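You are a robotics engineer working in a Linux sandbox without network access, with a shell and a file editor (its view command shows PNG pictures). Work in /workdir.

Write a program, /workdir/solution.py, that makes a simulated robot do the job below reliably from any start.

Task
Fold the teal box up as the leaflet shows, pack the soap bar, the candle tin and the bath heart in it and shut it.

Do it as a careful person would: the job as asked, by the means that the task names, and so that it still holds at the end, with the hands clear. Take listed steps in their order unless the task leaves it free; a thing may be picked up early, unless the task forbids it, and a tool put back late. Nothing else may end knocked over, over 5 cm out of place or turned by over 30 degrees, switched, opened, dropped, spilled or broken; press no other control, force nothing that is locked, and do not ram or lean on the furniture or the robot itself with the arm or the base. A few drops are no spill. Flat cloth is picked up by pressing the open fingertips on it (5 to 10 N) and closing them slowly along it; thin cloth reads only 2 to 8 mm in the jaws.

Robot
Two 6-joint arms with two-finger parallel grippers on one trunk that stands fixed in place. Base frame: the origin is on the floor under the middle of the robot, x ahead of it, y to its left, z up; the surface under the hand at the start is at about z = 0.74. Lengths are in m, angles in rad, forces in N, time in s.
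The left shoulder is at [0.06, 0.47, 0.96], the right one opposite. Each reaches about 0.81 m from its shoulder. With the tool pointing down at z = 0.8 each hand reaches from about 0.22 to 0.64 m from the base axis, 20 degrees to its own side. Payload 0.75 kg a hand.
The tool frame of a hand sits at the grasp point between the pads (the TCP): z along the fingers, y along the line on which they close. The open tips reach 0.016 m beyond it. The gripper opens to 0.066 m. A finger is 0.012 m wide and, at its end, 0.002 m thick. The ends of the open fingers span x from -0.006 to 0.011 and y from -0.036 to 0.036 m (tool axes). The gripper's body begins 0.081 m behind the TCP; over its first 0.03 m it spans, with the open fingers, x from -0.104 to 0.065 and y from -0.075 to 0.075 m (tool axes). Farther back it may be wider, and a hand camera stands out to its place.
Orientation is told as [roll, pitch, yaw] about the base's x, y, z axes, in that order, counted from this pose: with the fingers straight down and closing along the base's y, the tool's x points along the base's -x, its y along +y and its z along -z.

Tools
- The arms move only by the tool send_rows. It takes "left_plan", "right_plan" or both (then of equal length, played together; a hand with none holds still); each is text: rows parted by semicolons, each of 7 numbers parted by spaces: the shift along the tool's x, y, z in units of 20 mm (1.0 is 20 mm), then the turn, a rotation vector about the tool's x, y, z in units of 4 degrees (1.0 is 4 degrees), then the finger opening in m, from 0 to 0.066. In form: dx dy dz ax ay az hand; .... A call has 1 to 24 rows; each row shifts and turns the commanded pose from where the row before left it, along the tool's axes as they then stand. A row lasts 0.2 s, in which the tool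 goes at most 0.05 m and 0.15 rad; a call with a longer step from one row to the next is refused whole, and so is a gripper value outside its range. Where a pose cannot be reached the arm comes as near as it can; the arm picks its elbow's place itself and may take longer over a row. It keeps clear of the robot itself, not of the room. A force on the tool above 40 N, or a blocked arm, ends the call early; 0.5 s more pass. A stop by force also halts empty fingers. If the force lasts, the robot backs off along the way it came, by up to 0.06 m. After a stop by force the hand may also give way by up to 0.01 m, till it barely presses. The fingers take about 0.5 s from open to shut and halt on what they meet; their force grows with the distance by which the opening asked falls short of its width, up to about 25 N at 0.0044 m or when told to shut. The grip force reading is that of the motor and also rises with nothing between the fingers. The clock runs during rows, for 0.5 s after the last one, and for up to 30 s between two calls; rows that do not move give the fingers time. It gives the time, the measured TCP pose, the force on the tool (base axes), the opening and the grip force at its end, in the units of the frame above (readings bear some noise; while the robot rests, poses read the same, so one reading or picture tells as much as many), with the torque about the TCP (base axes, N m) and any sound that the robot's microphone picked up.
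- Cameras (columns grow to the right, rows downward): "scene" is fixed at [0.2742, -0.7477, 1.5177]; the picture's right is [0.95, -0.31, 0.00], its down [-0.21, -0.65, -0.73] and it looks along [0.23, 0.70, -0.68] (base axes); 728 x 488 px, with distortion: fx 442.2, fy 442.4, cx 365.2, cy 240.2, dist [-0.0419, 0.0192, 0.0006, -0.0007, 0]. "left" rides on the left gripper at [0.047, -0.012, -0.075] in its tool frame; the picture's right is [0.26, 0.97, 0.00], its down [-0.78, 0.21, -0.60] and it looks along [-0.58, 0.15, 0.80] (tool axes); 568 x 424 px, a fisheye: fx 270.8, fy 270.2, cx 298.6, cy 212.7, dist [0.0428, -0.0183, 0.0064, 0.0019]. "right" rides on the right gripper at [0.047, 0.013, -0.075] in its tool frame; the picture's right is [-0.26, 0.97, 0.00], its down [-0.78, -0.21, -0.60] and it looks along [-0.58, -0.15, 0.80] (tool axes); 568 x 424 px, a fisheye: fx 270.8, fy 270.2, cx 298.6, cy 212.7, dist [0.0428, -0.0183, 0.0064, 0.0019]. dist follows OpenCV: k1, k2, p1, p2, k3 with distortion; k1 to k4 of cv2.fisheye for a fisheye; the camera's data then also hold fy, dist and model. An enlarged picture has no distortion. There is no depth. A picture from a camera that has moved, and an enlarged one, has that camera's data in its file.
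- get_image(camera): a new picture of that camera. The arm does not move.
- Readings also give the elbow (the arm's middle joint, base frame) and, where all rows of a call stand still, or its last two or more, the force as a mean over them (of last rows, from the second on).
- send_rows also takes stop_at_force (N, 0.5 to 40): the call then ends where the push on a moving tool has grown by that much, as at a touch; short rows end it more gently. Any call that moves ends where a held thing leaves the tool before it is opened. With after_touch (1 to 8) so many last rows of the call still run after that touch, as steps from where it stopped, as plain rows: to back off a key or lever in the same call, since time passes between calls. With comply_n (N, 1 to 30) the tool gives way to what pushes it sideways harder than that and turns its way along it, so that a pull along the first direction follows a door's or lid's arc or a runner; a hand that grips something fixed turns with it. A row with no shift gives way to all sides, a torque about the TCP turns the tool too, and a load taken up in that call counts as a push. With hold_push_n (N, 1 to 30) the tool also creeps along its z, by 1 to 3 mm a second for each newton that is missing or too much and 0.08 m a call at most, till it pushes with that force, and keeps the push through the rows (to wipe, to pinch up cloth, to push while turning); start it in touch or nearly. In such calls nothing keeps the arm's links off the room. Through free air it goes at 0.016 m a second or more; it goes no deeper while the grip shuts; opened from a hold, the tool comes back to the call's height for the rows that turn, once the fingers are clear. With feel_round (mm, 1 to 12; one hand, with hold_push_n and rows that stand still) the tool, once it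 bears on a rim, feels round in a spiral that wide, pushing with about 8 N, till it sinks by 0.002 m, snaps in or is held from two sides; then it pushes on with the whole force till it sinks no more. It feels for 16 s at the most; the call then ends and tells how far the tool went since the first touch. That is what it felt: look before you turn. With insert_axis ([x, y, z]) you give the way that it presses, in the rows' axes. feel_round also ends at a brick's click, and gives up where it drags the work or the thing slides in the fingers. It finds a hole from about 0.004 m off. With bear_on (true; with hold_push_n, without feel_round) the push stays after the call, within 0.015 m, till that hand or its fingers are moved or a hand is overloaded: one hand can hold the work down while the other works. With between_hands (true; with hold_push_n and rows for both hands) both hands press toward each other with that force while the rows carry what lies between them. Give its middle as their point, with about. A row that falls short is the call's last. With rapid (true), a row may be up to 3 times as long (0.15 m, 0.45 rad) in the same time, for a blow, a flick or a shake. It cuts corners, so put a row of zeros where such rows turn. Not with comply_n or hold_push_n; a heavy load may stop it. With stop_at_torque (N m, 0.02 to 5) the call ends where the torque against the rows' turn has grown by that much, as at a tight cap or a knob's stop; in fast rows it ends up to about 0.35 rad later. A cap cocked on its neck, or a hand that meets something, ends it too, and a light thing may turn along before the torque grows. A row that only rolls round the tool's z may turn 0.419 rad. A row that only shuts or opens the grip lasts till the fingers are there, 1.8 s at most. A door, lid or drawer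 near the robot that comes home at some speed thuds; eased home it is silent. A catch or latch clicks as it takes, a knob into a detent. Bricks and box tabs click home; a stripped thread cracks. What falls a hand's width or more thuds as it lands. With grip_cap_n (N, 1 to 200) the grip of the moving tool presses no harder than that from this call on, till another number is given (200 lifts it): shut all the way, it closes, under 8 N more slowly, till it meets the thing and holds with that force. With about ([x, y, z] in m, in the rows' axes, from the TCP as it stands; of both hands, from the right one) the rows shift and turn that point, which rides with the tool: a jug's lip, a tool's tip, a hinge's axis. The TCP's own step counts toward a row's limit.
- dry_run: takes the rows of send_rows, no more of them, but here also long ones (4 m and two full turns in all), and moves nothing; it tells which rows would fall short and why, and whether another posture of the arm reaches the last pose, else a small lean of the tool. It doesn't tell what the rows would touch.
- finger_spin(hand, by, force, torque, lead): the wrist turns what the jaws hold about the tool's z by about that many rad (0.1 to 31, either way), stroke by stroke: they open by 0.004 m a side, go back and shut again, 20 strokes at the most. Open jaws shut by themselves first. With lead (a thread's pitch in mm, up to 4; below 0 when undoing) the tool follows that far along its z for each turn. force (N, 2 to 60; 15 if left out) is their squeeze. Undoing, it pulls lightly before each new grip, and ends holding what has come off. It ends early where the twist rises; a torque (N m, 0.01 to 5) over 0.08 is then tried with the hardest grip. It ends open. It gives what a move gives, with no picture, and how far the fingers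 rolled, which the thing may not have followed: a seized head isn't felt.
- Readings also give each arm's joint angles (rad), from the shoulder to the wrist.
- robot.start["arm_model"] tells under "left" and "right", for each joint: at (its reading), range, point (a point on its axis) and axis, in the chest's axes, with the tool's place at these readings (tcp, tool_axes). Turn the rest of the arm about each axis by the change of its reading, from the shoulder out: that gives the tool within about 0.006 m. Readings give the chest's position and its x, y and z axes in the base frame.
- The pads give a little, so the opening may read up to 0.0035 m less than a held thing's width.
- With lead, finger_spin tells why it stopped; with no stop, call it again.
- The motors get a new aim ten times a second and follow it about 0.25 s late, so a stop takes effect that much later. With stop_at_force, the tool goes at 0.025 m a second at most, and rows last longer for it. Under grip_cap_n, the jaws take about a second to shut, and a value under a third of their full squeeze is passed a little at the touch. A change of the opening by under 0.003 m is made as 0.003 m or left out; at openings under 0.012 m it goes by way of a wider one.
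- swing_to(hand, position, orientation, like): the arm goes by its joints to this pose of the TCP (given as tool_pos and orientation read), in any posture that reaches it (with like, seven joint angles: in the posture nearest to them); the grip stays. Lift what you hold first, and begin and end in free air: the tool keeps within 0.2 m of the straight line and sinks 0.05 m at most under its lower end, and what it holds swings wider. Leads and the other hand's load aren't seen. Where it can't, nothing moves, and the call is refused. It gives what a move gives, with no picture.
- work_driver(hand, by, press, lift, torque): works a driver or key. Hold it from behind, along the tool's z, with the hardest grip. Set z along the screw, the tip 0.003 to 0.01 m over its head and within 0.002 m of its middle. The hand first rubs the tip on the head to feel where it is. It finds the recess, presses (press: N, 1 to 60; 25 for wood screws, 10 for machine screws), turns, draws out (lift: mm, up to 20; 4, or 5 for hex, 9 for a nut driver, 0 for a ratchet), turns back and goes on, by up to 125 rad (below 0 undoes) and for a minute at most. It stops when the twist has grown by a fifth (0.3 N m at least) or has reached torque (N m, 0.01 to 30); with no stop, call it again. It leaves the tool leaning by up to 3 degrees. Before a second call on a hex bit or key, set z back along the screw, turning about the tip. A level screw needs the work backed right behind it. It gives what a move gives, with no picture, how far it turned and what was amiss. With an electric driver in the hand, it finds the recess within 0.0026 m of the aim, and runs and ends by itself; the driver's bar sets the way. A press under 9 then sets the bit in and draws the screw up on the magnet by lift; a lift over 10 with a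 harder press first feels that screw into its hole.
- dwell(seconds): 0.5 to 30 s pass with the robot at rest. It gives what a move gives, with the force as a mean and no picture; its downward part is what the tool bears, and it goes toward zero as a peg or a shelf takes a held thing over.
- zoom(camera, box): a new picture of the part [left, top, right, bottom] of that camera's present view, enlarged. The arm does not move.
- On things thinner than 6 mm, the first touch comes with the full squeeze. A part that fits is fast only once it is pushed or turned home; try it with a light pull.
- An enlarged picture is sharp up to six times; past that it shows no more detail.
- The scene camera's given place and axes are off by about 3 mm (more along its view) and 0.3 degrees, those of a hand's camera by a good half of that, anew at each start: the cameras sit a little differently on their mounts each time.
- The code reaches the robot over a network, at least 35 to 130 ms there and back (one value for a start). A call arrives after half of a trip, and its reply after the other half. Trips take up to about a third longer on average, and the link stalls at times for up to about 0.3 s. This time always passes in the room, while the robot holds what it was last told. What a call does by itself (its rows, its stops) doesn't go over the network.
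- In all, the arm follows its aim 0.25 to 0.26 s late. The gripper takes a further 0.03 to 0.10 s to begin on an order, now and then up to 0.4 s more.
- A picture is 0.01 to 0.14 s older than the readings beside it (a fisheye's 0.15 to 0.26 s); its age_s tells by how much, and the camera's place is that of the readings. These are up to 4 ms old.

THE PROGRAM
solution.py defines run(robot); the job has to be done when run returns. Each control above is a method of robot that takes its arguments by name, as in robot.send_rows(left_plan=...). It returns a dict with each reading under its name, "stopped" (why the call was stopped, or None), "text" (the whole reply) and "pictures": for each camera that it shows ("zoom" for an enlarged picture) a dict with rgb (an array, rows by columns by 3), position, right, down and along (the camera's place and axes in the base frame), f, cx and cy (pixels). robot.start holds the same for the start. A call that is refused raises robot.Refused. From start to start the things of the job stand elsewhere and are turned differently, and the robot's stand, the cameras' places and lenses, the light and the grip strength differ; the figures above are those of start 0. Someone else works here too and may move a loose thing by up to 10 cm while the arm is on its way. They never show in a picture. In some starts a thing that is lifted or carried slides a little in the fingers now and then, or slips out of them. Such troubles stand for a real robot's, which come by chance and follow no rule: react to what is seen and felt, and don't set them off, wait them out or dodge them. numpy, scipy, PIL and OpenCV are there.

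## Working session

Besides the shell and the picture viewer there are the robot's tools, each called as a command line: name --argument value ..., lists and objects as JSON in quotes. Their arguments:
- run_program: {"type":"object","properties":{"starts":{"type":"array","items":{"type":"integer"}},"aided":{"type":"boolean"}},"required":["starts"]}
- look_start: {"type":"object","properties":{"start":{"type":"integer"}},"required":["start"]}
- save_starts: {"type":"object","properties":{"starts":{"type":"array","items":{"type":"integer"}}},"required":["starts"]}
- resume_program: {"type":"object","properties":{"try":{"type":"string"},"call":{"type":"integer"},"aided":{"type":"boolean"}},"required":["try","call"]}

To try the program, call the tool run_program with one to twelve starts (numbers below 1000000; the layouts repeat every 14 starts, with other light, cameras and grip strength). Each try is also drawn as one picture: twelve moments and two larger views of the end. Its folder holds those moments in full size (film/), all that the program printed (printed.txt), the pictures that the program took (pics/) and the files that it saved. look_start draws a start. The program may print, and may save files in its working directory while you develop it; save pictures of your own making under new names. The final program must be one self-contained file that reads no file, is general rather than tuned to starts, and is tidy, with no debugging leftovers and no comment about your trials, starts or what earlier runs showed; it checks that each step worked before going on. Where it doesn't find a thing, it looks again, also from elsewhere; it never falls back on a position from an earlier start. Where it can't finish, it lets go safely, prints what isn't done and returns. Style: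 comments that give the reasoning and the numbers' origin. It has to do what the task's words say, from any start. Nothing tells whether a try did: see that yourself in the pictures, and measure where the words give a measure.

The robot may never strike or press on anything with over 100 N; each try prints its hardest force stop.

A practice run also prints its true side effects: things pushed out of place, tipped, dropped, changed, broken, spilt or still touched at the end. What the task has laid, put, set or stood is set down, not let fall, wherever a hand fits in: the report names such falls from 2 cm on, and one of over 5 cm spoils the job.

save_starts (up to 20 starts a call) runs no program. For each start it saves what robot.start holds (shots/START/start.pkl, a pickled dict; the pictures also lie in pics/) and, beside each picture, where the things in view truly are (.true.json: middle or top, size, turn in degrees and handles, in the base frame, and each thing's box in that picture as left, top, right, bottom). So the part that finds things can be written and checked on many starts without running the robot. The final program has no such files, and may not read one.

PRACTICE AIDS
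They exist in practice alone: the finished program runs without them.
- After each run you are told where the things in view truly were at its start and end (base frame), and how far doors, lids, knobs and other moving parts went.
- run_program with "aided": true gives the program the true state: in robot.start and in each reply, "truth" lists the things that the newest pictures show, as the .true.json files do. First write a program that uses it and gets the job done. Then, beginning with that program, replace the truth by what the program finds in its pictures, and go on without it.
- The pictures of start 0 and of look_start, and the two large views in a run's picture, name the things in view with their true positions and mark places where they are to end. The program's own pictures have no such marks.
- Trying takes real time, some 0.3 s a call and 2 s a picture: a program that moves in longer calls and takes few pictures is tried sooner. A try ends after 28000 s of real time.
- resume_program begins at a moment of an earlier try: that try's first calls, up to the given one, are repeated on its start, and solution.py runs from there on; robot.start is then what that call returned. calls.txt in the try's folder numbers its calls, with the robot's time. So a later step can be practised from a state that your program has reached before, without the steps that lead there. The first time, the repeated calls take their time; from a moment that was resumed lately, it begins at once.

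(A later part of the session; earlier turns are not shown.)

run_program --starts '[0,5,9,10,11,12]' --aided true

```text
start 0: the program ran to its end; ended at 980 s after 519 calls; force stops 0; side effects: none; picture: runs/060_start0/film.png
truly, at the start (base frame, m): teal box middle [0.484, 0.045, 0.741], turned 160.0 degrees; soap bar middle [0.57, 0.464, 0.752], turned -30.0 degrees; teal box inside top [0.484, 0.044, 0.743], turned 160.0 degrees; candle tin middle [0.568, -0.456, 0.753], turned -98.0 degrees; bath heart middle [0.492, 0.314, 0.751], turned 144.0 degrees; teal box right front ear middle [0.419, 0.194, 0.741], turned to -0.0 degrees (shut 90.0, open 0.0); teal box right side middle [0.379, 0.083, 0.741], turned to 0.0 degrees (shut 90.0, open 0.0); teal box front wall middle [0.524, 0.156, 0.741], turned to -0.0 degrees (shut 90.0, open 0.0); teal box wall top middle [0.534, 0.183, 0.741], turned to -0.0 degrees (shut 90.0, open 0.0); teal box right back ear middle [0.339, -0.026, 0.741], turned to 0.0 degrees (shut 90.0, open 0.0); teal box inner wall middle [0.544, 0.209, 0.741], turned to 0.0 degrees (shut 90.0, open 0.0); teal box right lid wing middle [0.309, -0.139, 0.741], turned to 0.0 degrees (shut 90.0, open 0.0); teal box back wall middle [0.444, -0.065, 0.741], turned to -0.0 degrees (shut 90.0, open 0.0); teal box lid middle [0.406, -0.17, 0.741], turned to 0.0 degrees (shut 90.0, open 0.0); teal box left front ear middle [0.63, 0.118, 0.741], turned to -0.0 degrees (shut 90.0, open 0.0); teal box left side middle [0.59, 0.007, 0.741], turned to 0.0 degrees (shut 90.0, open 0.0)
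truly, at the end (base frame, m): teal box wall top middle [0.374, 0.13, 0.792], turned to 94.4 degrees (shut 90.0, open 0.0); teal box lid flap middle [0.373, 0.122, 0.774], turned to 88.1 degrees (shut 90.0, open 0.0); teal box front wall middle [0.374, 0.134, 0.767], turned to 89.5 degrees (shut 90.0, open 0.0); teal box lid middle [0.37, 0.035, 0.794], turned to 91.5 degrees (shut 90.0, open 0.0); teal box right side middle [0.284, 0.045, 0.767], turned to 90.1 degrees (shut 90.0, open 0.0); teal box left side middle [0.456, 0.039, 0.767], turned to 91.4 degrees (shut 90.0, open 0.0); teal box back wall middle [0.367, -0.051, 0.767], turned to 87.5 degrees (shut 90.0, open 0.0)
truly, parts that move: teal box right front ear turns from 90 (shut) to 0 (open) degrees: -0 at the start, -69.2 to 172 on the way, 89.6 at the end; teal box right side turns from 90 (shut) to 0 (open) degrees: 0 at the start, 0 to 158.1 on the way, 90.1 at the end; teal box front wall turns from 90 (shut) to 0 (open) degrees: -0 at the start, -0.1 to 90.8 on the way, 89.5 at the end; teal box wall top turns from 90 (shut) to 0 (open) degrees: -0 at the start, -0.5 to 97.6 on the way, 94.4 at the end; teal box right back ear turns from 90 (shut) to 0 (open) degrees: 0 at the start, -69.2 to 172 on the way, 90.6 at the end; teal box inner wall turns from 90 (shut) to 0 (open) degrees: 0 at the start, 0 to 109.2 on the way, 84.8 at the end; teal box right lid wing turns from 90 (shut) to 0 (open) degrees: 0 at the start, 0 to 172 on the way, 90.1 at the end; teal box back wall turns from 90 (shut) to 0 (open) degrees: -0 at the start, -1.2 to 90.5 on the way, 87.5 at the end
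The box is folded, packed and shut.

start 5: the program ran to its end; ended at 294 s after 171 calls; force stops 0; side effects: none; picture: runs/060_start5/film.png
truly, at the start (base frame, m): teal box middle [0.282, 0.0, 0.741], turned 153.0 degrees; soap bar middle [0.232, 0.289, 0.752], turned -63.0 degrees; teal box inside top [0.281, -0.002, 0.743], turned 153.0 degrees; candle tin middle [0.378, -0.512, 0.753], turned 132.0 degrees; bath heart middle [0.402, 0.317, 0.751], turned 137.0 degrees; teal box inner wall middle [0.362, 0.155, 0.741], turned to -0.0 degrees (shut 90.0, open 0.0); teal box wall top middle [0.349, 0.129, 0.741], turned to -0.0 degrees (shut 90.0, open 0.0); teal box left back ear middle [0.327, -0.156, 0.741], turned to 0.0 degrees (shut 90.0, open 0.0); teal box front wall middle [0.336, 0.104, 0.741], turned to -0.0 degrees (shut 90.0, open 0.0); teal box left side middle [0.381, -0.052, 0.741], turned to 0.0 degrees (shut 90.0, open 0.0); teal box back wall middle [0.227, -0.104, 0.741], turned to -0.0 degrees (shut 90.0, open 0.0); teal box right front ear middle [0.236, 0.156, 0.741], turned to -0.0 degrees (shut 90.0, open 0.0); teal box left front ear middle [0.435, 0.052, 0.741], turned to -0.0 degrees (shut 90.0, open 0.0); teal box left lid wing middle [0.265, -0.254, 0.741], turned to 0.0 degrees (shut 90.0, open 0.0); teal box lid middle [0.176, -0.204, 0.741], turned to 0.0 degrees (shut 90.0, open 0.0); leaflet middle [0.62, 0.036, 0.873], turned -80.0 degrees
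truly, at the end (base frame, m): teal box middle [0.374, -0.007, 0.742], turned 179.0 degrees; soap bar middle [0.232, 0.289, 0.752], turned -63.0 degrees; teal box inside top [0.374, -0.009, 0.743], turned 179.0 degrees; candle tin middle [0.37, -0.569, 0.753], turned 132.0 degrees; bath heart middle [0.402, 0.317, 0.751], turned 137.0 degrees; teal box right side middle [0.262, -0.006, 0.742], turned to 0.0 degrees (shut 90.0, open 0.0); teal box right back ear middle [0.261, -0.122, 0.742], turned to 0.0 degrees (shut 90.0, open 0.0); teal box back wall middle [0.373, -0.124, 0.742], turned to 0.0 degrees (shut 90.0, open 0.0); teal box right front ear middle [0.264, 0.112, 0.742], turned to 0.0 degrees (shut 90.0, open 0.0); teal box right lid wing middle [0.27, -0.238, 0.742], turned to 0.1 degrees (shut 90.0, open 0.0); teal box front wall middle [0.376, 0.11, 0.742], turned to 0.0 degrees (shut 90.0, open 0.0); teal box left side middle [0.461, -0.008, 0.767], turned to 90.4 degrees (shut 90.0, open 0.0); teal box lid middle [0.372, -0.236, 0.742], turned to -0.0 degrees (shut 90.0, open 0.0); teal box left back ear middle [0.476, -0.12, 0.767], turned to -34.7 degrees (shut 90.0, open 0.0); teal box wall top middle [0.376, 0.139, 0.742], turned to -0.0 degrees (shut 90.0, open 0.0); teal box inner wall middle [0.376, 0.168, 0.742], turned to -0.0 degrees (shut 90.0, open 0.0)
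truly, parts that move: teal box inner wall turns from 90 (shut) to 0 (open) degrees: -0 at the start, -0 to -0 on the way, -0 at the end; teal box wall top turns from 90 (shut) to 0 (open) degrees: -0 at the start, -0 to -0 on the way, -0 at the end; teal box left back ear turns from 90 (shut) to 0 (open) degrees: 0 at the start, -69.5 to 0 on the way, -34.7 at the end; teal box front wall turns from 90 (shut) to 0 (open) degrees: -0 at the start, -0 to 0.1 on the way, 0 at the end; teal box left side turns from 90 (shut) to 0 (open) degrees: 0 at the start, 0 to 158.2 on the way, 90.4 at the end; teal box back wall turns from 90 (shut) to 0 (open) degrees: -0 at the start, -0 to -0 on the way, 0 at the end; teal box right front ear turns from 90 (shut) to 0 (open) degrees: -0 at the start, -0 to -0 on the way, 0 at the end; teal box left front ear turns from 90 (shut) to 0 (open) degrees: -0 at the start, -69.5 to -0 on the way, -34.7 at the end
Backing off: a pose is out of reach.
Backing off: a pose is out of reach.
Backing off: a pose is out of reach.
Backing off: a pose is out of reach.
Giving up: the hands cannot get clear.
The hands stay where they are: a pose is out of reach.
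Not done: fold the sideR, fold the back earL, fold the back earR, fold the front earL, fold the front earR, roll the front wall, fold the wingR, fold the wingL, fold the flap, raise the back wall, pack the soap bar, pack the candle tin, pack the bath heart, shut the lid

start 9: the program ran to its end; ended at 842 s after 443 calls; force stops 0; side effects: none; picture: runs/060_start9/film.png
truly, at the start (base frame, m): teal box middle [0.431, -0.029, 0.741], turned 168.0 degrees; soap bar middle [0.351, 0.316, 0.752], turned 31.0 degrees; teal box inside top [0.431, -0.031, 0.743], turned 168.0 degrees; candle tin middle [0.647, -0.351, 0.753], turned -170.0 degrees; bath heart middle [0.288, 0.165, 0.751], turned 108.0 degrees; teal box right back ear middle [0.298, -0.12, 0.741], turned to 0.0 degrees (shut 90.0, open 0.0); teal box back wall middle [0.407, -0.144, 0.741], turned to -0.0 degrees (shut 90.0, open 0.0); teal box right side middle [0.322, -0.006, 0.741], turned to 0.0 degrees (shut 90.0, open 0.0); teal box right lid wing middle [0.284, -0.236, 0.741], turned to 0.0 degrees (shut 90.0, open 0.0); teal box lid middle [0.384, -0.254, 0.741], turned to 0.0 degrees (shut 90.0, open 0.0); teal box left back ear middle [0.517, -0.167, 0.741], turned to 0.0 degrees (shut 90.0, open 0.0); teal box left lid wing middle [0.483, -0.278, 0.741], turned to 0.0 degrees (shut 90.0, open 0.0); teal box right front ear middle [0.346, 0.109, 0.741], turned to -0.0 degrees (shut 90.0, open 0.0); teal box left side middle [0.541, -0.053, 0.741], turned to 0.0 degrees (shut 90.0, open 0.0); teal box lid flap middle [0.362, -0.359, 0.741], turned to 0.0 degrees (shut 90.0, open 0.0); teal box front wall middle [0.456, 0.085, 0.741], turned to -0.0 degrees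 (shut 90.0, open 0.0)
truly, at the end (base frame, m): teal box wall top middle [0.376, 0.136, 0.792], turned to 94.8 degrees (shut 90.0, open 0.0); teal box front wall middle [0.376, 0.14, 0.767], turned to 89.5 degrees (shut 90.0, open 0.0); teal box lid flap middle [0.376, 0.128, 0.769], turned to 86.6 degrees (shut 90.0, open 0.0); teal box inner wall middle [0.376, 0.132, 0.767], turned to 84.4 degrees (shut 90.0, open 0.0); teal box lid middle [0.376, 0.041, 0.791], turned to 93.1 degrees (shut 90.0, open 0.0); teal box right lid wing middle [0.295, 0.043, 0.771], turned to 90.4 degrees (shut 90.0, open 0.0); teal box right side middle [0.29, 0.047, 0.767], turned to 90.4 degrees (shut 90.0, open 0.0); teal box left side middle [0.462, 0.048, 0.767], turned to 91.3 degrees (shut 90.0, open 0.0); teal box back wall middle [0.377, -0.045, 0.767], turned to 87.6 degrees (shut 90.0, open 0.0)
truly, parts that move: teal box right back ear turns from 90 (shut) to 0 (open) degrees: 0 at the start, -73.9 to 172 on the way, 90.2 at the end; teal box back wall turns from 90 (shut) to 0 (open) degrees: -0 at the start, -0.5 to 90.5 on the way, 87.6 at the end; teal box right side turns from 90 (shut) to 0 (open) degrees: 0 at the start, 0 to 159.5 on the way, 90.4 at the end; teal box right lid wing turns from 90 (shut) to 0 (open) degrees: 0 at the start, 0 to 172 on the way, 90.4 at the end; teal box lid turns from 90 (shut) to 0 (open) degrees: 0 at the start, 0 to 93.1 on the way, 93.1 at the end; teal box left back ear turns from 90 (shut) to 0 (open) degrees: 0 at the start, -73.1 to 171.5 on the way, 90.2 at the end; teal box left lid wing turns from 90 (shut) to 0 (open) degrees: 0 at the start, 0 to 170.8 on the way, 89.1 at the end; teal box right front ear turns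 from 90 (shut) to 0 (open) degrees: -0 at the start, -73.9 to 172 on the way, 89.6 at the end
The box is folded, packed and shut.

start 10: the program ran to its end; ended at 858 s after 450 calls; force stops 0; side effects: none; picture: runs/060_start10/film.png
truly, at the start (base frame, m): teal box middle [0.394, 0.065, 0.741], turned 162.0 degrees; soap bar middle [0.419, 0.335, 0.752], turned -4.0 degrees; teal box inside top [0.393, 0.063, 0.743], turned 162.0 degrees; candle tin middle [0.508, -0.422, 0.753], turned 4.0 degrees; bath heart middle [0.655, 0.305, 0.751], turned 59.0 degrees; teal box right back ear middle [0.251, -0.012, 0.741], turned to 0.0 degrees (shut 90.0, open 0.0); teal box right lid wing middle [0.225, -0.125, 0.741], turned to 0.0 degrees (shut 90.0, open 0.0); teal box back wall middle [0.358, -0.047, 0.741], turned to -0.0 degrees (shut 90.0, open 0.0); teal box lid middle [0.323, -0.153, 0.741], turned to 0.0 degrees (shut 90.0, open 0.0); teal box right side middle [0.287, 0.099, 0.741], turned to 0.0 degrees (shut 90.0, open 0.0); teal box left lid wing middle [0.419, -0.188, 0.741], turned to 0.0 degrees (shut 90.0, open 0.0); teal box lid flap middle [0.29, -0.256, 0.741], turned to 0.0 degrees (shut 90.0, open 0.0); teal box left back ear middle [0.464, -0.081, 0.741], turned to 0.0 degrees (shut 90.0, open 0.0); teal box left side middle [0.5, 0.03, 0.741], turned to 0.0 degrees (shut 90.0, open 0.0); teal box right front ear middle [0.323, 0.211, 0.741], turned to -0.0 degrees (shut 90.0, open 0.0); teal box front wall middle [0.43, 0.177, 0.741], turned to -0.0 degrees (shut 90.0, open 0.0)
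truly, at the end (base frame, m): teal box middle [0.37, 0.01, 0.742], turned 175.0 degrees; soap bar middle [0.421, 0.377, 0.752], turned -5.0 degrees; teal box inside top [0.37, 0.008, 0.743], turned 175.0 degrees; candle tin middle [0.552, -0.423, 0.753], turned 0.0 degrees; bath heart middle [0.655, 0.305, 0.751], turned 59.0 degrees; teal box wall top middle [0.377, 0.098, 0.793], turned to 85.2 degrees (shut 90.0, open 0.0); teal box front wall middle [0.377, 0.101, 0.767], turned to 89.5 degrees (shut 90.0, open 0.0); teal box inner wall middle [0.377, 0.094, 0.768], turned to 93.9 degrees (shut 90.0, open 0.0); teal box lid flap middle [0.343, -0.326, 0.742], turned to 0.1 degrees (shut 90.0, open 0.0); teal box lid middle [0.352, -0.219, 0.741], turned to 0.0 degrees (shut 90.0, open 0.0); teal box left lid wing middle [0.453, -0.23, 0.742], turned to 0.1 degrees (shut 90.0, open 0.0); teal box right lid wing middle [0.25, -0.214, 0.742], turned to 0.1 degrees (shut 90.0, open 0.0); teal box left back ear middle [0.421, -0.083, 0.767], turned to 88.8 degrees (shut 90.0, open 0.0); teal box back wall middle [0.361, -0.107, 0.742], turned to -0.0 degrees (shut 90.0, open 0.0); teal box right side middle [0.283, 0.017, 0.767], turned to 89.2 degrees (shut 90.0, open 0.0); teal box right back ear middle [0.305, -0.073, 0.767], turned to 90.8 degrees (shut 90.0, open 0.0)
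truly, parts that move: teal box right back ear turns from 90 (shut) to 0 (open) degrees: 0 at the start, -72.6 to 172 on the way, 90.8 at the end; teal box right lid wing turns from 90 (shut) to 0 (open) degrees: 0 at the start, 0 to 0.1 on the way, 0.1 at the end; teal box back wall turns from 90 (shut) to 0 (open) degrees: -0 at the start, -2.2 to 0.3 on the way, -0 at the end; teal box lid turns from 90 (shut) to 0 (open) degrees: 0 at the start, -1.1 to 0.1 on the way, 0 at the end; teal box right side turns from 90 (shut) to 0 (open) degrees: 0 at the start, 0 to 159.1 on the way, 89.2 at the end; teal box left lid wing turns from 90 (shut) to 0 (open) degrees: 0 at the start, 0 to 0.1 on the way, 0.1 at the end; teal box lid flap turns from 90 (shut) to 0 (open) degrees: 0 at the start, 0 to 0.1 on the way, 0.1 at the end; teal box left back ear turns from 90 (shut) to 0 (open) degrees: 0 at the start, -72.8 to 169.3 on the way, 88.8 at the end
Backing off: a pose is out of reach.
Backing off: a pose is out of reach.
Backing off: a pose is out of reach.
Backing off: a pose is out of reach.
Backing off: a pose is out of reach.
Backing off: a pose is out of reach.
Backing off: a pose is out of reach.
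Giving up: could not fold the wingR.
Not done: fold the wingR, fold the wingL, fold the flap, raise the back wall, pack the soap bar, pack the candle tin, pack the bath heart, shut the lid

start 11: the program ran to its end; ended at 834 s after 439 calls; force stops 0; side effects: none; picture: runs/060_start11/film.png
truly, at the start (base frame, m): teal box middle [0.44, -0.056, 0.741], turned -7.0 degrees; soap bar middle [0.328, 0.366, 0.752], turned -107.0 degrees; teal box inside top [0.441, -0.054, 0.743], turned -7.0 degrees; candle tin middle [0.587, -0.309, 0.753], turned 100.0 degrees; bath heart middle [0.482, 0.382, 0.751], turned 118.0 degrees; teal box front wall middle [0.426, -0.172, 0.741], turned to -0.0 degrees (shut 90.0, open 0.0); teal box wall top middle [0.422, -0.201, 0.741], turned to -0.0 degrees (shut 90.0, open 0.0); teal box left front ear middle [0.314, -0.159, 0.741], turned to -0.0 degrees (shut 90.0, open 0.0); teal box inner wall middle [0.418, -0.229, 0.741], turned to 0.0 degrees (shut 90.0, open 0.0); teal box left side middle [0.329, -0.042, 0.741], turned to 0.0 degrees (shut 90.0, open 0.0); teal box right front ear middle [0.537, -0.187, 0.741], turned to -0.0 degrees (shut 90.0, open 0.0); teal box right side middle [0.552, -0.07, 0.741], turned to 0.0 degrees (shut 90.0, open 0.0); teal box left lid wing middle [0.369, 0.188, 0.741], turned to 0.0 degrees (shut 90.0, open 0.0); teal box back wall middle [0.455, 0.06, 0.741], turned to -0.0 degrees (shut 90.0, open 0.0); teal box left back ear middle [0.344, 0.074, 0.741], turned to 0.0 degrees (shut 90.0, open 0.0); teal box lid middle [0.469, 0.171, 0.741], turned to 0.0 degrees (shut 90.0, open 0.0)
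truly, at the end (base frame, m): teal box wall top middle [0.369, -0.137, 0.792], turned to 94.1 degrees (shut 90.0, open 0.0); teal box lid flap middle [0.368, -0.129, 0.772], turned to 87.3 degrees (shut 90.0, open 0.0); teal box front wall middle [0.369, -0.14, 0.767], turned to 89.5 degrees (shut 90.0, open 0.0); teal box inner wall middle [0.368, -0.133, 0.767], turned to 85.1 degrees (shut 90.0, open 0.0); teal box lid middle [0.366, -0.041, 0.793], turned to 92.3 degrees (shut 90.0, open 0.0); teal box left lid wing middle [0.284, -0.047, 0.773], turned to 89.5 degrees (shut 90.0, open 0.0); teal box left side middle [0.28, -0.051, 0.767], turned to 91.0 degrees (shut 90.0, open 0.0); teal box right side middle [0.452, -0.046, 0.767], turned to 90.4 degrees (shut 90.0, open 0.0); teal box back wall middle [0.363, 0.044, 0.767], turned to 87.5 degrees (shut 90.0, open 0.0)
truly, parts that move: teal box front wall turns from 90 (shut) to 0 (open) degrees: -0 at the start, -0.1 to 90.8 on the way, 89.5 at the end; teal box wall top turns from 90 (shut) to 0 (open) degrees: -0 at the start, -0.4 to 97.7 on the way, 94.1 at the end; teal box left front ear turns from 90 (shut) to 0 (open) degrees: -0 at the start, -69.3 to 172 on the way, 89.6 at the end; teal box inner wall turns from 90 (shut) to 0 (open) degrees: 0 at the start, 0 to 109.2 on the way, 85.1 at the end; teal box left side turns from 90 (shut) to 0 (open) degrees: 0 at the start, 0 to 158.1 on the way, 91 at the end; teal box right front ear turns from 90 (shut) to 0 (open) degrees: -0 at the start, -73.8 to 171.6 on the way, 89.6 at the end; teal box right side turns from 90 (shut) to 0 (open) degrees: 0 at the start, 0 to 159.5 on the way, 90.4 at the end; teal box left lid wing turns from 90 (shut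) to 0 (open) degrees: 0 at the start, 0 to 172 on the way, 89.5 at the end
The box is folded, packed and shut.

start 12: the program ran to its end; ended at 901 s after 493 calls; force stops 0; side effects: none; picture: runs/060_start12/film.png
truly, at the start (base frame, m): teal box middle [0.411, -0.077, 0.741], turned 168.0 degrees; soap bar middle [0.59, 0.301, 0.752], turned -109.0 degrees; teal box inside top [0.411, -0.079, 0.743], turned 168.0 degrees; candle tin middle [0.51, -0.482, 0.753], turned -84.0 degrees; bath heart middle [0.245, 0.162, 0.751], turned -169.0 degrees; teal box right front ear middle [0.326, 0.061, 0.741], turned to -0.0 degrees (shut 90.0, open 0.0); teal box wall top middle [0.442, 0.066, 0.741], turned to -0.0 degrees (shut 90.0, open 0.0); teal box front wall middle [0.436, 0.037, 0.741], turned to -0.0 degrees (shut 90.0, open 0.0); teal box inner wall middle [0.448, 0.093, 0.741], turned to 0.0 degrees (shut 90.0, open 0.0); teal box back wall middle [0.387, -0.192, 0.741], turned to -0.0 degrees (shut 90.0, open 0.0); teal box lid middle [0.363, -0.301, 0.741], turned to 0.0 degrees (shut 90.0, open 0.0); teal box right back ear middle [0.277, -0.168, 0.741], turned to 0.0 degrees (shut 90.0, open 0.0); teal box right side middle [0.301, -0.054, 0.741], turned to 0.0 degrees (shut 90.0, open 0.0); teal box right lid wing middle [0.263, -0.283, 0.741], turned to 0.0 degrees (shut 90.0, open 0.0); teal box left back ear middle [0.496, -0.215, 0.741], turned to 0.0 degrees (shut 90.0, open 0.0); teal box left lid wing middle [0.462, -0.326, 0.741], turned to 0.0 degrees (shut 90.0, open 0.0)
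truly, at the end (base frame, m): teal box wall top middle [0.381, 0.131, 0.792], turned to 93.8 degrees (shut 90.0, open 0.0); teal box lid flap middle [0.381, 0.123, 0.773], turned to 88.3 degrees (shut 90.0, open 0.0); teal box front wall middle [0.382, 0.135, 0.767], turned to 89.5 degrees (shut 90.0, open 0.0); teal box lid middle [0.376, 0.036, 0.793], turned to 91.4 degrees (shut 90.0, open 0.0); teal box right lid wing middle [0.294, 0.045, 0.773], turned to 89.0 degrees (shut 90.0, open 0.0); teal box right side middle [0.29, 0.048, 0.767], turned to 89.8 degrees (shut 90.0, open 0.0); teal box left side middle [0.463, 0.038, 0.767], turned to 90.2 degrees (shut 90.0, open 0.0); teal box back wall middle [0.371, -0.049, 0.767], turned to 88.2 degrees (shut 90.0, open 0.0)
truly, parts that move: teal box right front ear turns from 90 (shut) to 0 (open) degrees: -0 at the start, -47.2 to 172 on the way, 89.6 at the end; teal box wall top turns from 90 (shut) to 0 (open) degrees: -0 at the start, -0 to 96.6 on the way, 93.8 at the end; teal box front wall turns from 90 (shut) to 0 (open) degrees: -0 at the start, -0.1 to 90.7 on the way, 89.5 at the end; teal box inner wall turns from 90 (shut) to 0 (open) degrees: 0 at the start, -0.1 to 110.3 on the way, 85.3 at the end; teal box back wall turns from 90 (shut) to 0 (open) degrees: -0 at the start, -1 to 90.5 on the way, 88.2 at the end; teal box lid turns from 90 (shut) to 0 (open) degrees: 0 at the start, -0.2 to 91.4 on the way, 91.4 at the end; teal box right back ear turns from 90 (shut) to 0 (open) degrees: 0 at the start, -47.2 to 172 on the way, 95.1 at the end; teal box right side turns from 90 (shut) to 0 (open) degrees: 0 at the start, 0 to 151.6 on the way, 89.8 at the end
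Backing off: the box is not where it was.
Backing off: the box is not where it was.
Backing off: the box is not where it was.
The box is folded, packed and shut.
```

```bash
cd /workdir && ./S 060_start5 && ./S 060_start10 && tail -25 runs/060_start5/moves.txt | cut -c1-220
```

```text
--- 060_start5
#0 ¦ leaflet 530,24,9 ¦ (280,4,153.4) e(-2,4,0.8) soap(229,293)e5 candle(379,-507)e5 bath(397,316)e5
#26 sideL  candle tin ¦ (281,3,153.2) e(-1,4,0.6) soap(229,293)e5 bath(397,316)e5 candle(371,-569)e1
#45 sideL slide [345.  15. 180.] ¦ (337,16,165.9) e(-2,4,0.7)
#57 sideL slide [345.  15. 180.] ¦ (346,19,169.9) e(-2,5,0.6)
#67 sideL slide [345.  15. 180.] ¦ (348,16,173.1) e(-2,5,0.6)
#77 sideL slide [345.  15. 180.] ¦ (346,16,175.2) e(-3,4,0.7)
#87 sideL slide [345.  15. 180.] ¦ (350,16,177.0) e(-2,5,0.5)
#97 sideL ¦ (347,14,176.5) e(-2,4,0.4) sL 5/5
#109 sideL ¦ (344,12,175.4) e(-2,5,0.2) sL 20
#121 sideL slide [345.  15. 180.] ¦ (344,14,176.7) e(-2,5,0.6)
#131 sideL ¦ (340,15,175.5) e(-2,5,0.5) sL 91 feL -36/-35 beL -34/-35
#147 sideR slide [370.  -5. 183.] ¦ (371,-2,180.1) e(-3,5,0.7)
#157 sideR ¦ plan pry:1282 r stand=0.00 ¦ #163 a pose is out of reach. ¦ #165 a pose is out of reach. ¦ #167 a pose is out of reach. ¦ #169 a pose is out of reach. ¦ #169 Giving up: the hands cannot get clear. ¦ #171 The hands stay where they are: a pose is out of reach. ¦ #171 Not done: fold the sideR, fold the back earL, fold the back earR, fold the front earL, fold the front earR, roll the front wall, fold the win
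--- 060_start10
#0 ¦ leaflet 683,-28,-8 ¦ (390,65,161.9) e(-4,-0,-0.2) soap(418,334)e2 candle(502,-423)e6 bath(650,302)e6
#26 sideL  soap bar ¦ (390,63,161.9) e(-3,-2,-0.2) candle(503,-422)e5 bath(650,302)e6 soap(422,376)e2
#43 sideL  candle tin ¦ (390,63,161.8) e(-3,-2,-0.3) bath(650,302)e6 soap(422,376)e2 candle(546,-423)e6
#63 sideL slide [350.  15. 180.] ¦ (369,29,170.2) e(-4,-1,-0.2)
#75 sideL slide [350.  15. 180.] ¦ (358,20,173.7) e(-4,-0,-0.3)
#85 sideL slide [350.  15. 180.] ¦ (359,20,175.6) e(-4,0,-0.1)
#95 sideL slide [350.  15. 180.] ¦ (358,19,176.1) e(-4,0,-0.2)
#105 sideL ¦ (354,17,175.3) e(-4,-1,-0.7) sL 13
#117 sideL slide [350.  15. 180.] ¦ (354,18,177.1) e(-4,-1,-0.2)
#127 sideL ¦ (352,21,176.0) e(-5,-0,-0.3) sL 28 feL -8/0 beL -9/0
#141 sideL slide [350.  15. 180.] ¦ (354,19,177.5) e(-4,-0,-0.1) sL 19
#151 sideL ¦ (347,18,174.0) e(-4,-1,-0.2) sL 93 feL -42/-38 beL -39/-38
#168 sideR slide [385.  15. 180.] ¦ (384,18,177.6) e(-4,-0,-0.1)
#178 sideR ¦ (387,18,177.3) e(-3,-2,-0.4) sR 7
#190 sideR ¦ (389,20,177.3) e(-3,-2,-0.4) sR 17/21
#202 sideR ¦ (387,25,177.9) e(-4,-1,-0.2) sR 93/93 feR -39/-39 beR -48/-39
#219 back earL ¦ (378,25,179.4) e(-4,-2,-0.2) beL 90
#234 back earR ¦ (384,26,178.4) e(-2,-1,-0.7) beR 94
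#249 front earL ¦ (373,20,178.7) e(-3,-2,-0.6) feL 90/89
#264 front earR ¦ (377,20,178.5) e(-2,-2,-0.6) feR 97/92
#279 roll front wall front ¦ (377,18,178.5) e(-3,-1,-0.2) top 10/0 inner 7/18
#292 roll front wall front ¦ plan roll_front:1441 l other_arm=0.04 ¦ (374,16,178.2) e(-5,-3,-0.1) front 91/90 top 55/80 inner 95/99
#319 roll front wall front ¦ plan roll_front:1441 l other_arm=0.04 ¦ (371,11,176.6) e(-4,-4,-0.3) front 90/90 top 55/84 inner 95/96
#351 roll front wall front ¦ plan roll_front:1441 l other_arm=0.04 ¦ (365,6,175.5) e(-6,-3,-0.0) front 90/90 top 65/85 inner 90/94
#383 wingR ¦ plan pry:1282 r stand=-0.79 ¦ #386 a pose is out of reach. ¦ (367,7,175.1) e(-3,-2,-0.5) wR 11/0
#391 wingR ¦ plan sweep:1323 r stand=0.00 ¦ #395 a pose is out of reach. ¦ (367,10,175.4) e(-3,-0,-0.0) wR 6/0
#402 wingR ¦ plan pry:1282 r stand=-0.69 ¦ #405 a pose is out of reach. ¦ (368,8,175.2) e(-2,-2,-0.3) wR 18/0
#410 wingR ¦ plan sweep:1323 r stand=0.06 ¦ #414 a pose is out of reach. ¦ (368,9,175.0) e(-3,-1,-0.4) wR 6/0
#421 wingR ¦ plan pry:1282 r stand=-0.72 ¦ #424 a pose is out of reach. ¦ (367,8,175.0) e(-3,-2,-0.5) wR 11/0
#429 wingR ¦ plan sweep:1323 r stand=0.02 ¦ #433 a pose is out of reach. ¦ (368,9,175.2) e(-3,-1,-0.2) wR 7/0
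#440 wingR ¦ plan pry:1282 r stand=-0.68 ¦ #443 a pose is out of reach. ¦ (368,8,175.1) e(-2,-2,-0.4) wR 10/0 ¦ #448 Giving up: could not fold the wingR. ¦ #450 Not done: fold the wingR, fold the wingL, fold the flap, raise the back wall, pack the soap bar, pack the candle tin, pack the bath heart, shut the lid ¦ end #450 858 s {('fold the sideL', 'preparing'): 8, 'fold the sideL': 3, 'fold the sideR': 3, 'roll the f
   cpu 2.9
== #157 fold the sideR 
==    plan pry:1282 r stand=0.00
#158 travel:1191 | r uvz [106  50  71] err [3 0 0] F [-1 -2  0] w 66.0 sq 0
   #159 wrongness 0.000 approach:1197
#160 pry:1287 | r uvz [108  51   8] err [ 1 -1  1] F [0 0 1] w 66.0 sq 0 sR 0
#161 pry:1287 | r uvz [109  50   5] err [1 0 1] F [1 0 1] w 66.0 sq 0 sR 0
#162 pry:1287 | r uvz [109  48   5] err [1 2 1] F [-1 -3  1] w 66.0 sq 0 sR 0
#163 pry:1289 | r uvz [110  50   1] err [0 0 0] F [ 2  0 24] w 65.4 sq 0 sR 0
== PRINT #163 Backing off: a pose is out of reach.
#164 back_off:2030 | l uvz [  13 -213  243] err [0 1 0] F [ 0 -2  0] w 66.0 sq 0 | r uvz [110  50   1] err [0 0 0] F [ 3  0 23] w 65.4 sq 0 sR 0
#165 back_off:2033 | r uvz [110  50   1] err [0 0 0] F [ 3  3 16] w 65.4 sq 0 sR 0
== PRINT #165 Backing off: a pose is out of reach.
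#166 back_off:2030 | l uvz [  12 -214  243] err [1 1 0] F [-1  0 -2] w 66.0 sq 0 | r uvz [110  50   1] err [0 0 0] F [ 3  3 17] w 65.4 sq 0 sR 0
#167 back_off:2033 | r uvz [110  50   1] err [0 0 0] F [ 3  3 16] w 65.4 sq 0 sR 0
== PRINT #167 Backing off: a pose is out of reach.
#168 back_off:2030 | l uvz [  10 -213  244] err [ 1 -1  1] F [ 0  0 -1] w 66.0 sq 0 | r uvz [110  50   1] err [0 0 0] F [ 3  4 17] w 65.4 sq 0 sR 0
#169 back_off:2033 | r uvz [110  50   1] err [0 0 0] F [ 3  4 16] w 65.4 sq 0 sR 0
== PRINT #169 Backing off: a pose is out of reach.
== PRINT #169 Giving up: the hands cannot get clear.
#170 back_off:2030 | l uvz [   9 -212  247] err [ 1 -1  3] F [-2  1 -1] w 66.0 sq 0 | r uvz [110  50   1] err [0 0 0] F [ 3  3 17] w 65.4 sq 0 sR 0
#171 back_off:2033 | r uvz [110  50   1] err [0 0 0] F [ 2  4 16] w 65.4 sq 0 sR 0
== PRINT #171 The hands stay where they are: a pose is out of reach.
== PRINT #171 Not done: fold the sideR, fold the back earL, fold the back earR, fold the front earL, fold the front earR, roll the front wall, fold the wingR, fold the wingL, fold the flap, raise the back wall, pack the 
== end #171 294 s {('fold the sideL', 'preparing'): 7, 'fold the sideL': 3}
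```

```bash
cd /workdir && cat new/d_planning.py; ls runs/060_start5 | grep -v "^v0\|^cp"; tail -5 runs/060_start5/calls.txt | cut -c1-600
```

```text
# ---------------------------------------------------------------- planning

# From arm_model: shoulder to elbow, elbow to wrist, wrist to TCP, and the angle of the upper arm's kink.
UPPER_ARM, FOREARM, HAND, KINK = 0.3058, 0.300, 0.200, 0.1958
# Balls (x, y, z, radius in the tool's axes) round a shut finger, and round the gripper's body and camera.
FINGER = np.array([[3, 2, 8, 7], [3, 5, -8, 11], [2, 9, -28, 17], [1, 13, -54, 26]]) / 1000
BODY = np.array([[0, -55, -98, 22], [0, -18, -98, 22], [0, 18, -98, 22], [0, 55, -98, 22], [0, 0, -140, 44],
                 [0, 0, -190, 38], [-85, 16, -103, 30], [-85, -16, -103, 30], [-45, 0, -112, 26],
                 [47, 0, -80, 18]]) / 1000
FINGERS, BULK = np.s_[:8], np.s_[8:]
STAND = 0.175, 0.833     # the robot's own base plate overhangs the table up to this x, and is this high
LEANS = range(-45, 46, 5)


def shoulder(hand):
    return np.array([0.06, 0.47 * SIGN[hand], 0.96])


class Reach:
    """An arm along a path: its joint angles in closed form (elbow up, wrist down) and balls round hand and forearm."""

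    def __init__(self, hand, path, held=0.):
        p, R, gap = (np.array([pose[k] for pose in path]) for k in range(3))
        wrist = p - HAND * R[:, :, 2]
        x, y, z = (wrist - shoulder(hand)).T
        self.stretch = np.sqrt(x * x + y * y + z * z)
        d = np.clip(self.stretch, 0.1, UPPER_ARM + FOREARM - 1e-5)
        heading, slope = np.arctan2(y, x), np.arctan2(np.hypot(x, y), z)
        upper = slope - np.arccos((UPPER_ARM ** 2 + d * d - FOREARM ** 2) / (2 * UPPER_ARM * d))
        fore = slope + np.arccos((FOREARM ** 2 + d * d - UPPER_ARM ** 2) / (2 * FOREARM * d))
        M = np.einsum('nji,njk->nik', Rotation.from_euler('ZY', np.c_[heading, fore]).as_matrix(), R)
        s = -SIGN[hand]
        self.q = np.c_[s * heading, upper - KINK, fore - upper + KINK, s * np.arctan2(M[:, 1, 2], M[:, 0, 2]),
                       np.arccos(np.clip(M[:, 2, 2], -1, 1)), s * np.arctan2(M[:, 2, 1], -M[:, 2, 0])]
        elbow = shoulder(hand) + UPPER_ARM * np.c_[np.sin(upper) * np.cos(heading), np.sin(upper) * np.sin(heading),
                                                   np.cos(upper)]
        balls = np.tile(np.vstack([FINGER, FINGER * [1, -1, 1, 1], BODY] + [[0, 0, 0, held]] * (held > 0)),
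                        (len(p), 1, 1))
        balls[:, FINGERS, 1] += np.outer(gap / 2, np.repeat([1, -1], 4))
        forearm = wrist[:, None] + np.array([0.17, 0.34, 0.5, 0.7])[:, None] * (elbow - wrist)[:, None]
        self.centres = np.concatenate([p[:, None] + np.einsum('nij,nkj->nki', R, balls[..., :3]), forearm], 1)
        self.radii = np.r_[balls[0, :, 3], [0.036] * 4]

    def gap(self, distance, part=np.s_[:]):
        """At each pose, the least room to something that is given by its distance function."""
        return (distance(self.centres[:, part]) - self.radii[part]).min(1)

    def gap_to_arm(self, arm):
        """The least room to another arm, wherever each is on its path."""
        apart = cdist(self.centres.reshape(-1, 3), arm.centres.reshape(-1, 3))
        return (apart - np.tile(self.radii, len(self.q))[:, None] - np.tile(arm.radii, len(arm.q))).min()


def from_table(points):
    return points[..., 2] - TABLE


def from_stand(points):
    return np.linalg.norm(np.maximum(points[..., ::2] - STAND, 0), axis=-1)


def worry(margin):
    """0 with a margin of 1 or more; it grows as the margin shrinks, and leaps where the limit is passed."""
    return max(0, 1 - margin) ** 2 + 5 * (margin < 0)


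def finger_ways(hand, point, leans=(0, 10, 20, 30, 40, 50, 58)):
    """Ways to point shut fingers at a point, each with how much it is disliked: upright and unrolled is best."""
    ahead = compass(point - shoulder(hand))
    return [(lean / 150 + abs(roll) / 1000, pointing(ahead + aside, lean, roll)) for lean in leans
            for aside in ((-40, -20, 0, 20, 40) if lean else (-30, 0, 30)) for roll in (0, 90, -90, 160, -160)]


class Option(NamedTuple):
    dislike: float
    path: list       # some poses that stand for the whole move
    choice: object


class Planner:
    """Chooses among ways to do a move, and routes through the air, with what is known of the table."""

    def __init__(self, rig):
        self.rig, self.arms = rig, rig.arms
        self.box = Box([0.4, 0, 0])
        self.leaflet = self.table = None
        self.gifts = {}       # name: Find

    def on_table(self, points):
        """How far points lie inside the table's edges."""
        return sample(self.table, ((points - GRID[0, 0]) / CELL)[..., 1::-1])

    def from_leaflet(self, points):
        return self.leaflet.distance(points) if self.leaflet else np.ones(points.shape[:-1])

    def from_gifts(self, points, leave_out=()):
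        nearest = np.ones(points.shape[:-1])
        for name in self.gifts.keys() - set(leave_out):
            offset, gift = points - self.gifts[name].point, GIFTS[name]
            beyond = np.linalg.norm(offset[..., :2], axis=-1) - gift.radius, offset[..., 2] - gift.height
            nearest = np.minimum(nearest, np.hypot(*np.maximum(beyond, 0)))
        return nearest

    def margins(self, hand, path, box=None, touch=(), avoid=None):
        """How far a path keeps from each limit: 1 is ample, 0 is at the limit. The fingers may meet `touch`."""
        arm, box = Reach(hand, path), box or self.box
        q = np.degrees(arm.q)
        lying = [name for name in PANELS if box.axes(name)[2, 2] > 0.95]
        margins = {
            'stretched arm': (0.600 - arm.stretch.max()) / 0.025,
            'straight wrist': (q[:, 4].min() - 12) / 14,
            'bent wrist': (121 - q[:, 4].max()) / 10,
            'rolled wrist': (170 - np.abs(q[:, [3, 5]]).max()) / 20,
            'wrist flip': (150 - np.abs(np.diff(q, axis=0)).max(initial=0)) / 60,
            'shoulder': (67 - q[:, 1].max()) / 8,
            'table': (arm.gap(from_table, BULK).min() - 0.003) / 0.015,
            # The robot's own guard against touching itself reckons with open fingers.
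            'stand': (Reach(hand, [pose.opened(OPEN) for pose in path]).gap(from_stand).min() - 0.010) / 0.02,
            'leaflet': (arm.gap(self.from_leaflet).min() - 0.005) / 0.02,
            'gifts': (arm.gap(lambda x: self.from_gifts(x, touch)).min() + 0.002) / 0.008,
            'box': (arm.gap(box.distance, BULK).min() - 0.003) / 0.015,
            'box at fingers': (arm.gap(lambda x: box.distance(x, [*lying, *touch]), FINGERS).min() + 0.001) / 0.008}
        if avoid:
            margins['other arm'] = (arm.gap_to_arm(Reach(other(hand), avoid)) - 0.012) / 0.025
        return margins

    def cost(self, hand, option, *limits, **named):
        return option.dislike + sum(map(worry, self.margins(hand, option.path, *limits, **named).values()))

    def best(self, hand, options, *limits, **named):
        return min(options, key=lambda option: self.cost(hand, option, *limits, **named)).choice

    def best_pair(self, hand, options, helpers, box=None, touch=(), helper_touch=()):
        """A choice for one hand and one for the other that keep clear of each other."""
        lists = []
        for who, candidates, may_touch in ((hand, options, touch), (other(hand), helpers, helper_touch)):
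            ranked = sorted(((self.cost(who, x, box, may_touch), x) for x in candidates), key=lambda x: x[0])
            lists.append([(cost, Reach(who, option.path), option.choice) for cost, option in ranked[:60]])
        a, b = min(itertools.product(*lists),
                   key=lambda x: x[0][0] + x[1][0] + worry((x[0][1].gap_to_arm(x[1][1]) - 0.012) / 0.025))
        return a[2], b[2]

    def home(self, hand):
        """High over the box's end, with the camera looking along the box between the open fingers."""
        over_lid = self.box.axes('floor')[1, 1] * SIGN[hand] > 0
        y, z = (0.21, 1.0) if not over_lid else (0.28, 1.0) if self.box['back'] < 20 else (0.38, 1.05)
        return Pose(np.array([0.36, y * SIGN[hand], z]), pointing(-80 * SIGN[hand], 5), OPEN)

    def joint_line(self, start, goal):
        """Poses for both hands from one pair to another, straight in joint space."""
        q = {hand: Reach(hand, [start[hand], goal[hand]]).q for hand in HANDS}
        parts = np.linspace(0, 1, int(max(np.abs(b - a).max() for a, b in q.values()) / 0.09) + 2)[1:-1]
        return {hand: [(goal[hand] if np.allclose(a, b) else self.arms[hand].chain.pose(a + (b - a) * part))
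                       .opened(start[hand].gap + (goal[hand].gap - start[hand].gap) * part) for part in parts]
                + [goal[hand]] for hand, (a, b) in q.items()}

    def room(self, paths, moving, held):
        """At each step: the room between the hands, and from each moving hand to all else."""
        left, right = arms = [Reach(hand, paths[hand], held * (hand in moving)) for hand in HANDS]
        between = np.linalg.norm(left.centres[:, :, None] - right.centres[:, None], axis=-1)
        rooms = [(between - left.radii[:, None] - right.radii).min((1, 2)) - 0.012]
        for hand, arm in zip(HANDS, arms):
            if hand in moving:
                rooms += [arm.gap(from_stand) - 0.008, arm.gap(self.from_leaflet) - 0.008, arm.gap(from_table),
                          arm.gap(self.from_gifts), arm.gap(self.box.distance)]
        return np.array(rooms).T

    def detours(self, now, end, moving):
        """Lists of stops on the way from one pair of poses to another, the simplest first."""
        yield []
        for hand in moving:
            yield [{**now, hand: end[hand]}]
        for height in (0.13, 0.18, 0.24):
            yield [{**poses, **{hand: poses[hand].above(max(0, TABLE + height - poses[hand].p[2])) for hand in moving}}
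                   for poses in (now, end)]
        homes = {hand: self.home(hand).opened(now[hand].gap) for hand in moving}
        for hand in moving:
            yield [{**now, hand: homes[hand]}, {**end, hand: homes[hand]}]
        yield [{**now, **homes}]
        for shift in itertools.product((0, 0.08, -0.08, 0.16), (0, 0.1, -0.1), (0.04, 0.1, 0.16)):
            yield [{**now, **{hand: now[hand].towards(end[hand], 0.5).moved(np.multiply(shift, [1, SIGN[hand], 1]))
                              for hand in moving}}]

    def route(self, goals, held=0.):
        """The first route that keeps 6 mm clear of everything, or as clear as its ends allow; else the clearest."""
        now = {hand: arm.goal() for hand, arm in self.arms.items()}
        end, moving, routes = {**now, **goals}, list(goals), []
        for stops in self.detours(now, end, moving):
            if any(Reach(hand, [stop[hand]]).stretch[0] > 0.6 for stop in stops for hand in moving):
                continue
            legs = [self.joint_line(a, b) for a, b in zip([now] + stops, stops + [end])]
            paths = {hand: [now[hand]] + [pose for leg in legs for pose in leg[hand]] for hand in HANDS}
            room = self.room(paths, moving, held)
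            points = np.array([[pose.p for pose in paths[hand]] for hand in moving])
            from_start, from_end = (np.linalg.norm(points - points[:, [k]], axis=-1).min(0)[:, None] for k in (0, -1))
            wanted = np.minimum(0.006, np.minimum(room[0] + 0.3 * from_start, room[-1] + 0.3 * from_end))
            routes.append(((wanted - room).max(), legs))
            if routes[-1][0] < 0.002:
                break
        return min(routes, key=lambda route: route[0])


calls.txt
film
film.png
log.txt
moves.txt
pics
printed.txt
solution.py
167 290.4 s send_rows
168 291.5 s send_rows
169 292.3 s send_rows
170 293.6 s send_rows
171 294.3 s send_rows
```

```bash
cd /workdir && ./M 060_start5 45 97 200 | grep -v "cpu\|wrongness" | head -60
```

```text
== look #45 69s (281,3,153.2) w0.001 e(-1,4,0.6) soap(229,293)e5 bath(397,316)e5 candle(371,-569)e1
== #45 fold the sideL slide [345. 15. 180.]
#47 travel:1191 | l [-1 -27 74] e[-1 -3 1] F[0 2 1] w 0.0 q17 | r [-70 121 74] e[4 -3 1] F[-1 -1 1] w 0.0 q17
#49 slide:1234 | l [1 -31 4] e[0 1 -3] F[0 1 1] w 0.0 q17 | r [-66 117 9] e[2 2 3] F[0 1 1] w 0.0 q17
#50 slide:1235 | l [1 -32 2] e[0 2 -2] F[0 1 9] w 0.0 q17 | r [-65 121 1] e[-1 -1 -2] F[0 0 10] w 0.0 q16
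#51 slide:1238 | l [1 -33 2] e[-1 3 -2] F[-4 2 9] w 0.0 q17 | r [-62 119 1] e[-3 1 -2] F[-7 -4 10] w 0.0 q17
#52 let_up:1209 | l [-3 -37 78] e[4 4 -4] F[-1 1 -1] w 0.0 q17 | r [-64 116 77] e[2 3 -3] F[0 0 -1] w 0.0 q16
#53 park:1824 | l [-1 -36 86] e[1 3 -4] F[0 1 -1] w 0.0 q17 | r [-63 118 85] e[2 1 -5] F[4 2 -2] w 0.0 q16
#55 travel:1191 | l [-12 -196 245] e[-2 0 1] F[3 -2 1] w 66.0 q0 | r [-13 295 243] e[-1 2 -1] F[2 2 1] w 66.0 q0
== look #57 98s (337,16,165.9) w0.000 e(-2,4,0.7)
== #57 fold the sideL slide [345. 15. 180.]
#58 travel:1191 | l [0 -31 73] e[0 1 0] F[-3 4 0] w 0.0 q16 | r [-3 200 75] e[2 -1 2] F[1 0 1] w 0.0 q17
#60 slide:1234 | l [0 -30 6] e[0 0 0] F[1 0 2] w 0.0 q16 | r [1 199 7] e[-1 1 1] F[0 1 2] w 0.0 q16
#61 slide:1235 | l [0 -31 1] e[0 1 -2] F[-1 1 13] w 0.0 q17 | r [1 200 1] e[-1 0 -2] F[-5 -4 11] w 0.0 q16
#62 slide:1238 | l [-6 -34 1] e[6 4 -2] F[-4 4 10] w 0.0 q16 | r [6 195 1] e[-6 5 -2] F[-9 -2 14] w 0.0 q17
#63 let_up:1209 | l [-7 -37 76] e[1 3 -5] F[0 0 -2] w 0.0 q16 | r [6 196 77] e[0 -1 -4] F[0 0 -1] w 0.0 q16
#64 park:1824 | l [-5 -36 86] e[-1 2 -4] F[0 -1 -2] w 0.0 q16 | r [7 197 87] e[-1 -2 -3] F[0 0 -2] w 0.0 q17
#65 travel:1191 | l [-14 -196 245] e[-1 -1 2] F[2 -3 1] w 66.0 q0 | r [-15 297 244] e[0 0 0] F[0 2 -1] w 66.0 q0
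== look #67 116s (346,19,169.9) w0.000 e(-2,5,0.6)
== #67 fold the sideL slide [345. 15. 180.]
#68 travel:1191 | l [-1 -30 71] e[1 0 -2] F[-2 3 1] w 0.0 q18 | r [-2 201 71] e[1 -1 -2] F[0 0 1] w 0.0 q16
#70 slide:1234 | l [0 -30 7] e[0 0 1] F[1 -1 1] w 0.0 q17 | r [1 200 5] e[-1 0 -1] F[1 1 1] w 0.0 q16
#71 slide:1235 | l [1 -31 1] e[-1 1 -2] F[-5 6 14] w 0.0 q18 | r [2 201 1] e[-2 -1 -2] F[-1 2 12] w 0.0 q16
#72 slide:1238 | l [-1 -32 2] e[1 2 -1] F[3 0 4] w 0.0 q17 | r [4 198 1] e[-4 2 -2] F[-7 -1 9] w 0.0 q16
#73 let_up:1209 | l [-1 -30 78] e[0 -2 -4] F[1 1 -1] w 0.0 q17 | r [7 195 75] e[-3 3 -6] F[1 0 -2] w 0.0 q16
#74 park:1824 | l [0 -31 86] e[-1 -1 -4] F[3 -4 -1] w 0.0 q18 | r [7 196 86] e[-3 2 -4] F[-1 0 -3] w 0.0 q16
#75 travel:1191 | l [-15 -196 243] e[1 -1 0] F[3 -2 0] w 66.0 q0 | r [-13 297 244] e[-2 0 0] F[-1 1 -2] w 66.0 q0
== look #77 133s (348,16,173.1) w0.000 e(-2,5,0.6)
== #77 fold the sideL slide [345. 15. 180.]
#78 travel:1191 | l [0 -31 73] e[0 1 0] F[-3 4 1] w 0.0 q17 | r [-1 200 75] e[1 0 2] F[0 0 1] w 0.0 q16
#80 slide:1234 | l [0 -30 5] e[0 0 -1] F[1 0 1] w 0.0 q17 | r [2 199 4] e[-2 1 -2] F[0 -1 1] w 0.0 q16
#81 slide:1235 | l [0 -31 1] e[0 1 -2] F[-2 1 10] w 0.0 q17 | r [2 203 1] e[-3 -2 -2] F[-2 0 12] w 0.0 q16
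#82 slide:1238 | l [-3 -33 2] e[3 3 -1] F[5 -1 6] w 0.0 q17 | r [0 201 1] e[0 -1 -2] F[-5 -2 4] w 0.0 q15
#83 let_up:1209 | l [-7 -33 78] e[4 0 -3] F[-1 0 -1] w 0.0 q18 | r [-2 205 79] e[2 -4 -2] F[0 1 -2] w 0.0 q16
#84 park:1824 | l [-5 -33 85] e[2 1 -5] F[2 -3 -2] w 0.0 q17 | r [1 203 88] e[-1 -2 -2] F[-1 -1 -2] w 0.0 q16
#85 travel:1191 | l [-13 -197 245] e[-2 0 1] F[2 -2 1] w 66.0 q0 | r [-14 298 242] e[0 -1 -1] F[0 1 -2] w 66.0 q0
== look #87 150s (346,16,175.2) w0.000 e(-3,4,0.7)
== #87 fold the sideL slide [345. 15. 180.]
#88 travel:1191 | l [-1 -30 70] e[1 0 -3] F[-3 4 1] w 0.0 q17 | r [-1 200 74] e[1 0 1] F[0 0 1] w 0.0 q17
#90 slide:1234 | l [0 -31 7] e[0 1 1] F[0 0 0] w 0.0 q18 | r [1 199 6] e[-1 1 0] F[0 0 0] w 0.0 q17
#91 slide:1235 | l [0 -32 2] e[0 2 -1] F[-2 2 14] w 0.0 q17 | r [1 200 1] e[-1 0 -2] F[-4 -2 6] w 0.0 q17
#92 slide:1238 | l [4 -30 2] e[-4 -1 -1] F[1 -1 2] w 0.0 q17 | r [2 198 1] e[-2 2 -2] F[-7 -1 8] w 0.0 q17
#93 let_up:1209 | l [6 -28 76] e[-2 -1 -6] F[0 1 0] w 0.0 q18 | r [2 197 77] e[0 1 -4] F[-1 0 -2] w 0.0 q17
#94 park:1824 | l [6 -28 85] e[-2 -2 -5] F[0 0 0] w 0.0 q17 | r [2 196 87] e[0 2 -4] F[0 0 -3] w 0.0 q17
#95 travel:1191 | l [-15 -196 244] e[0 -1 1] F[2 -2 2] w 65.7 q0 | r [-15 298 242] e[0 -1 -2] F[0 1 -2] w 66.0 q0
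== look #97 166s (350,16,177.0) w0.000 e(-2,5,0.5)
== #97 fold the sideL 
```

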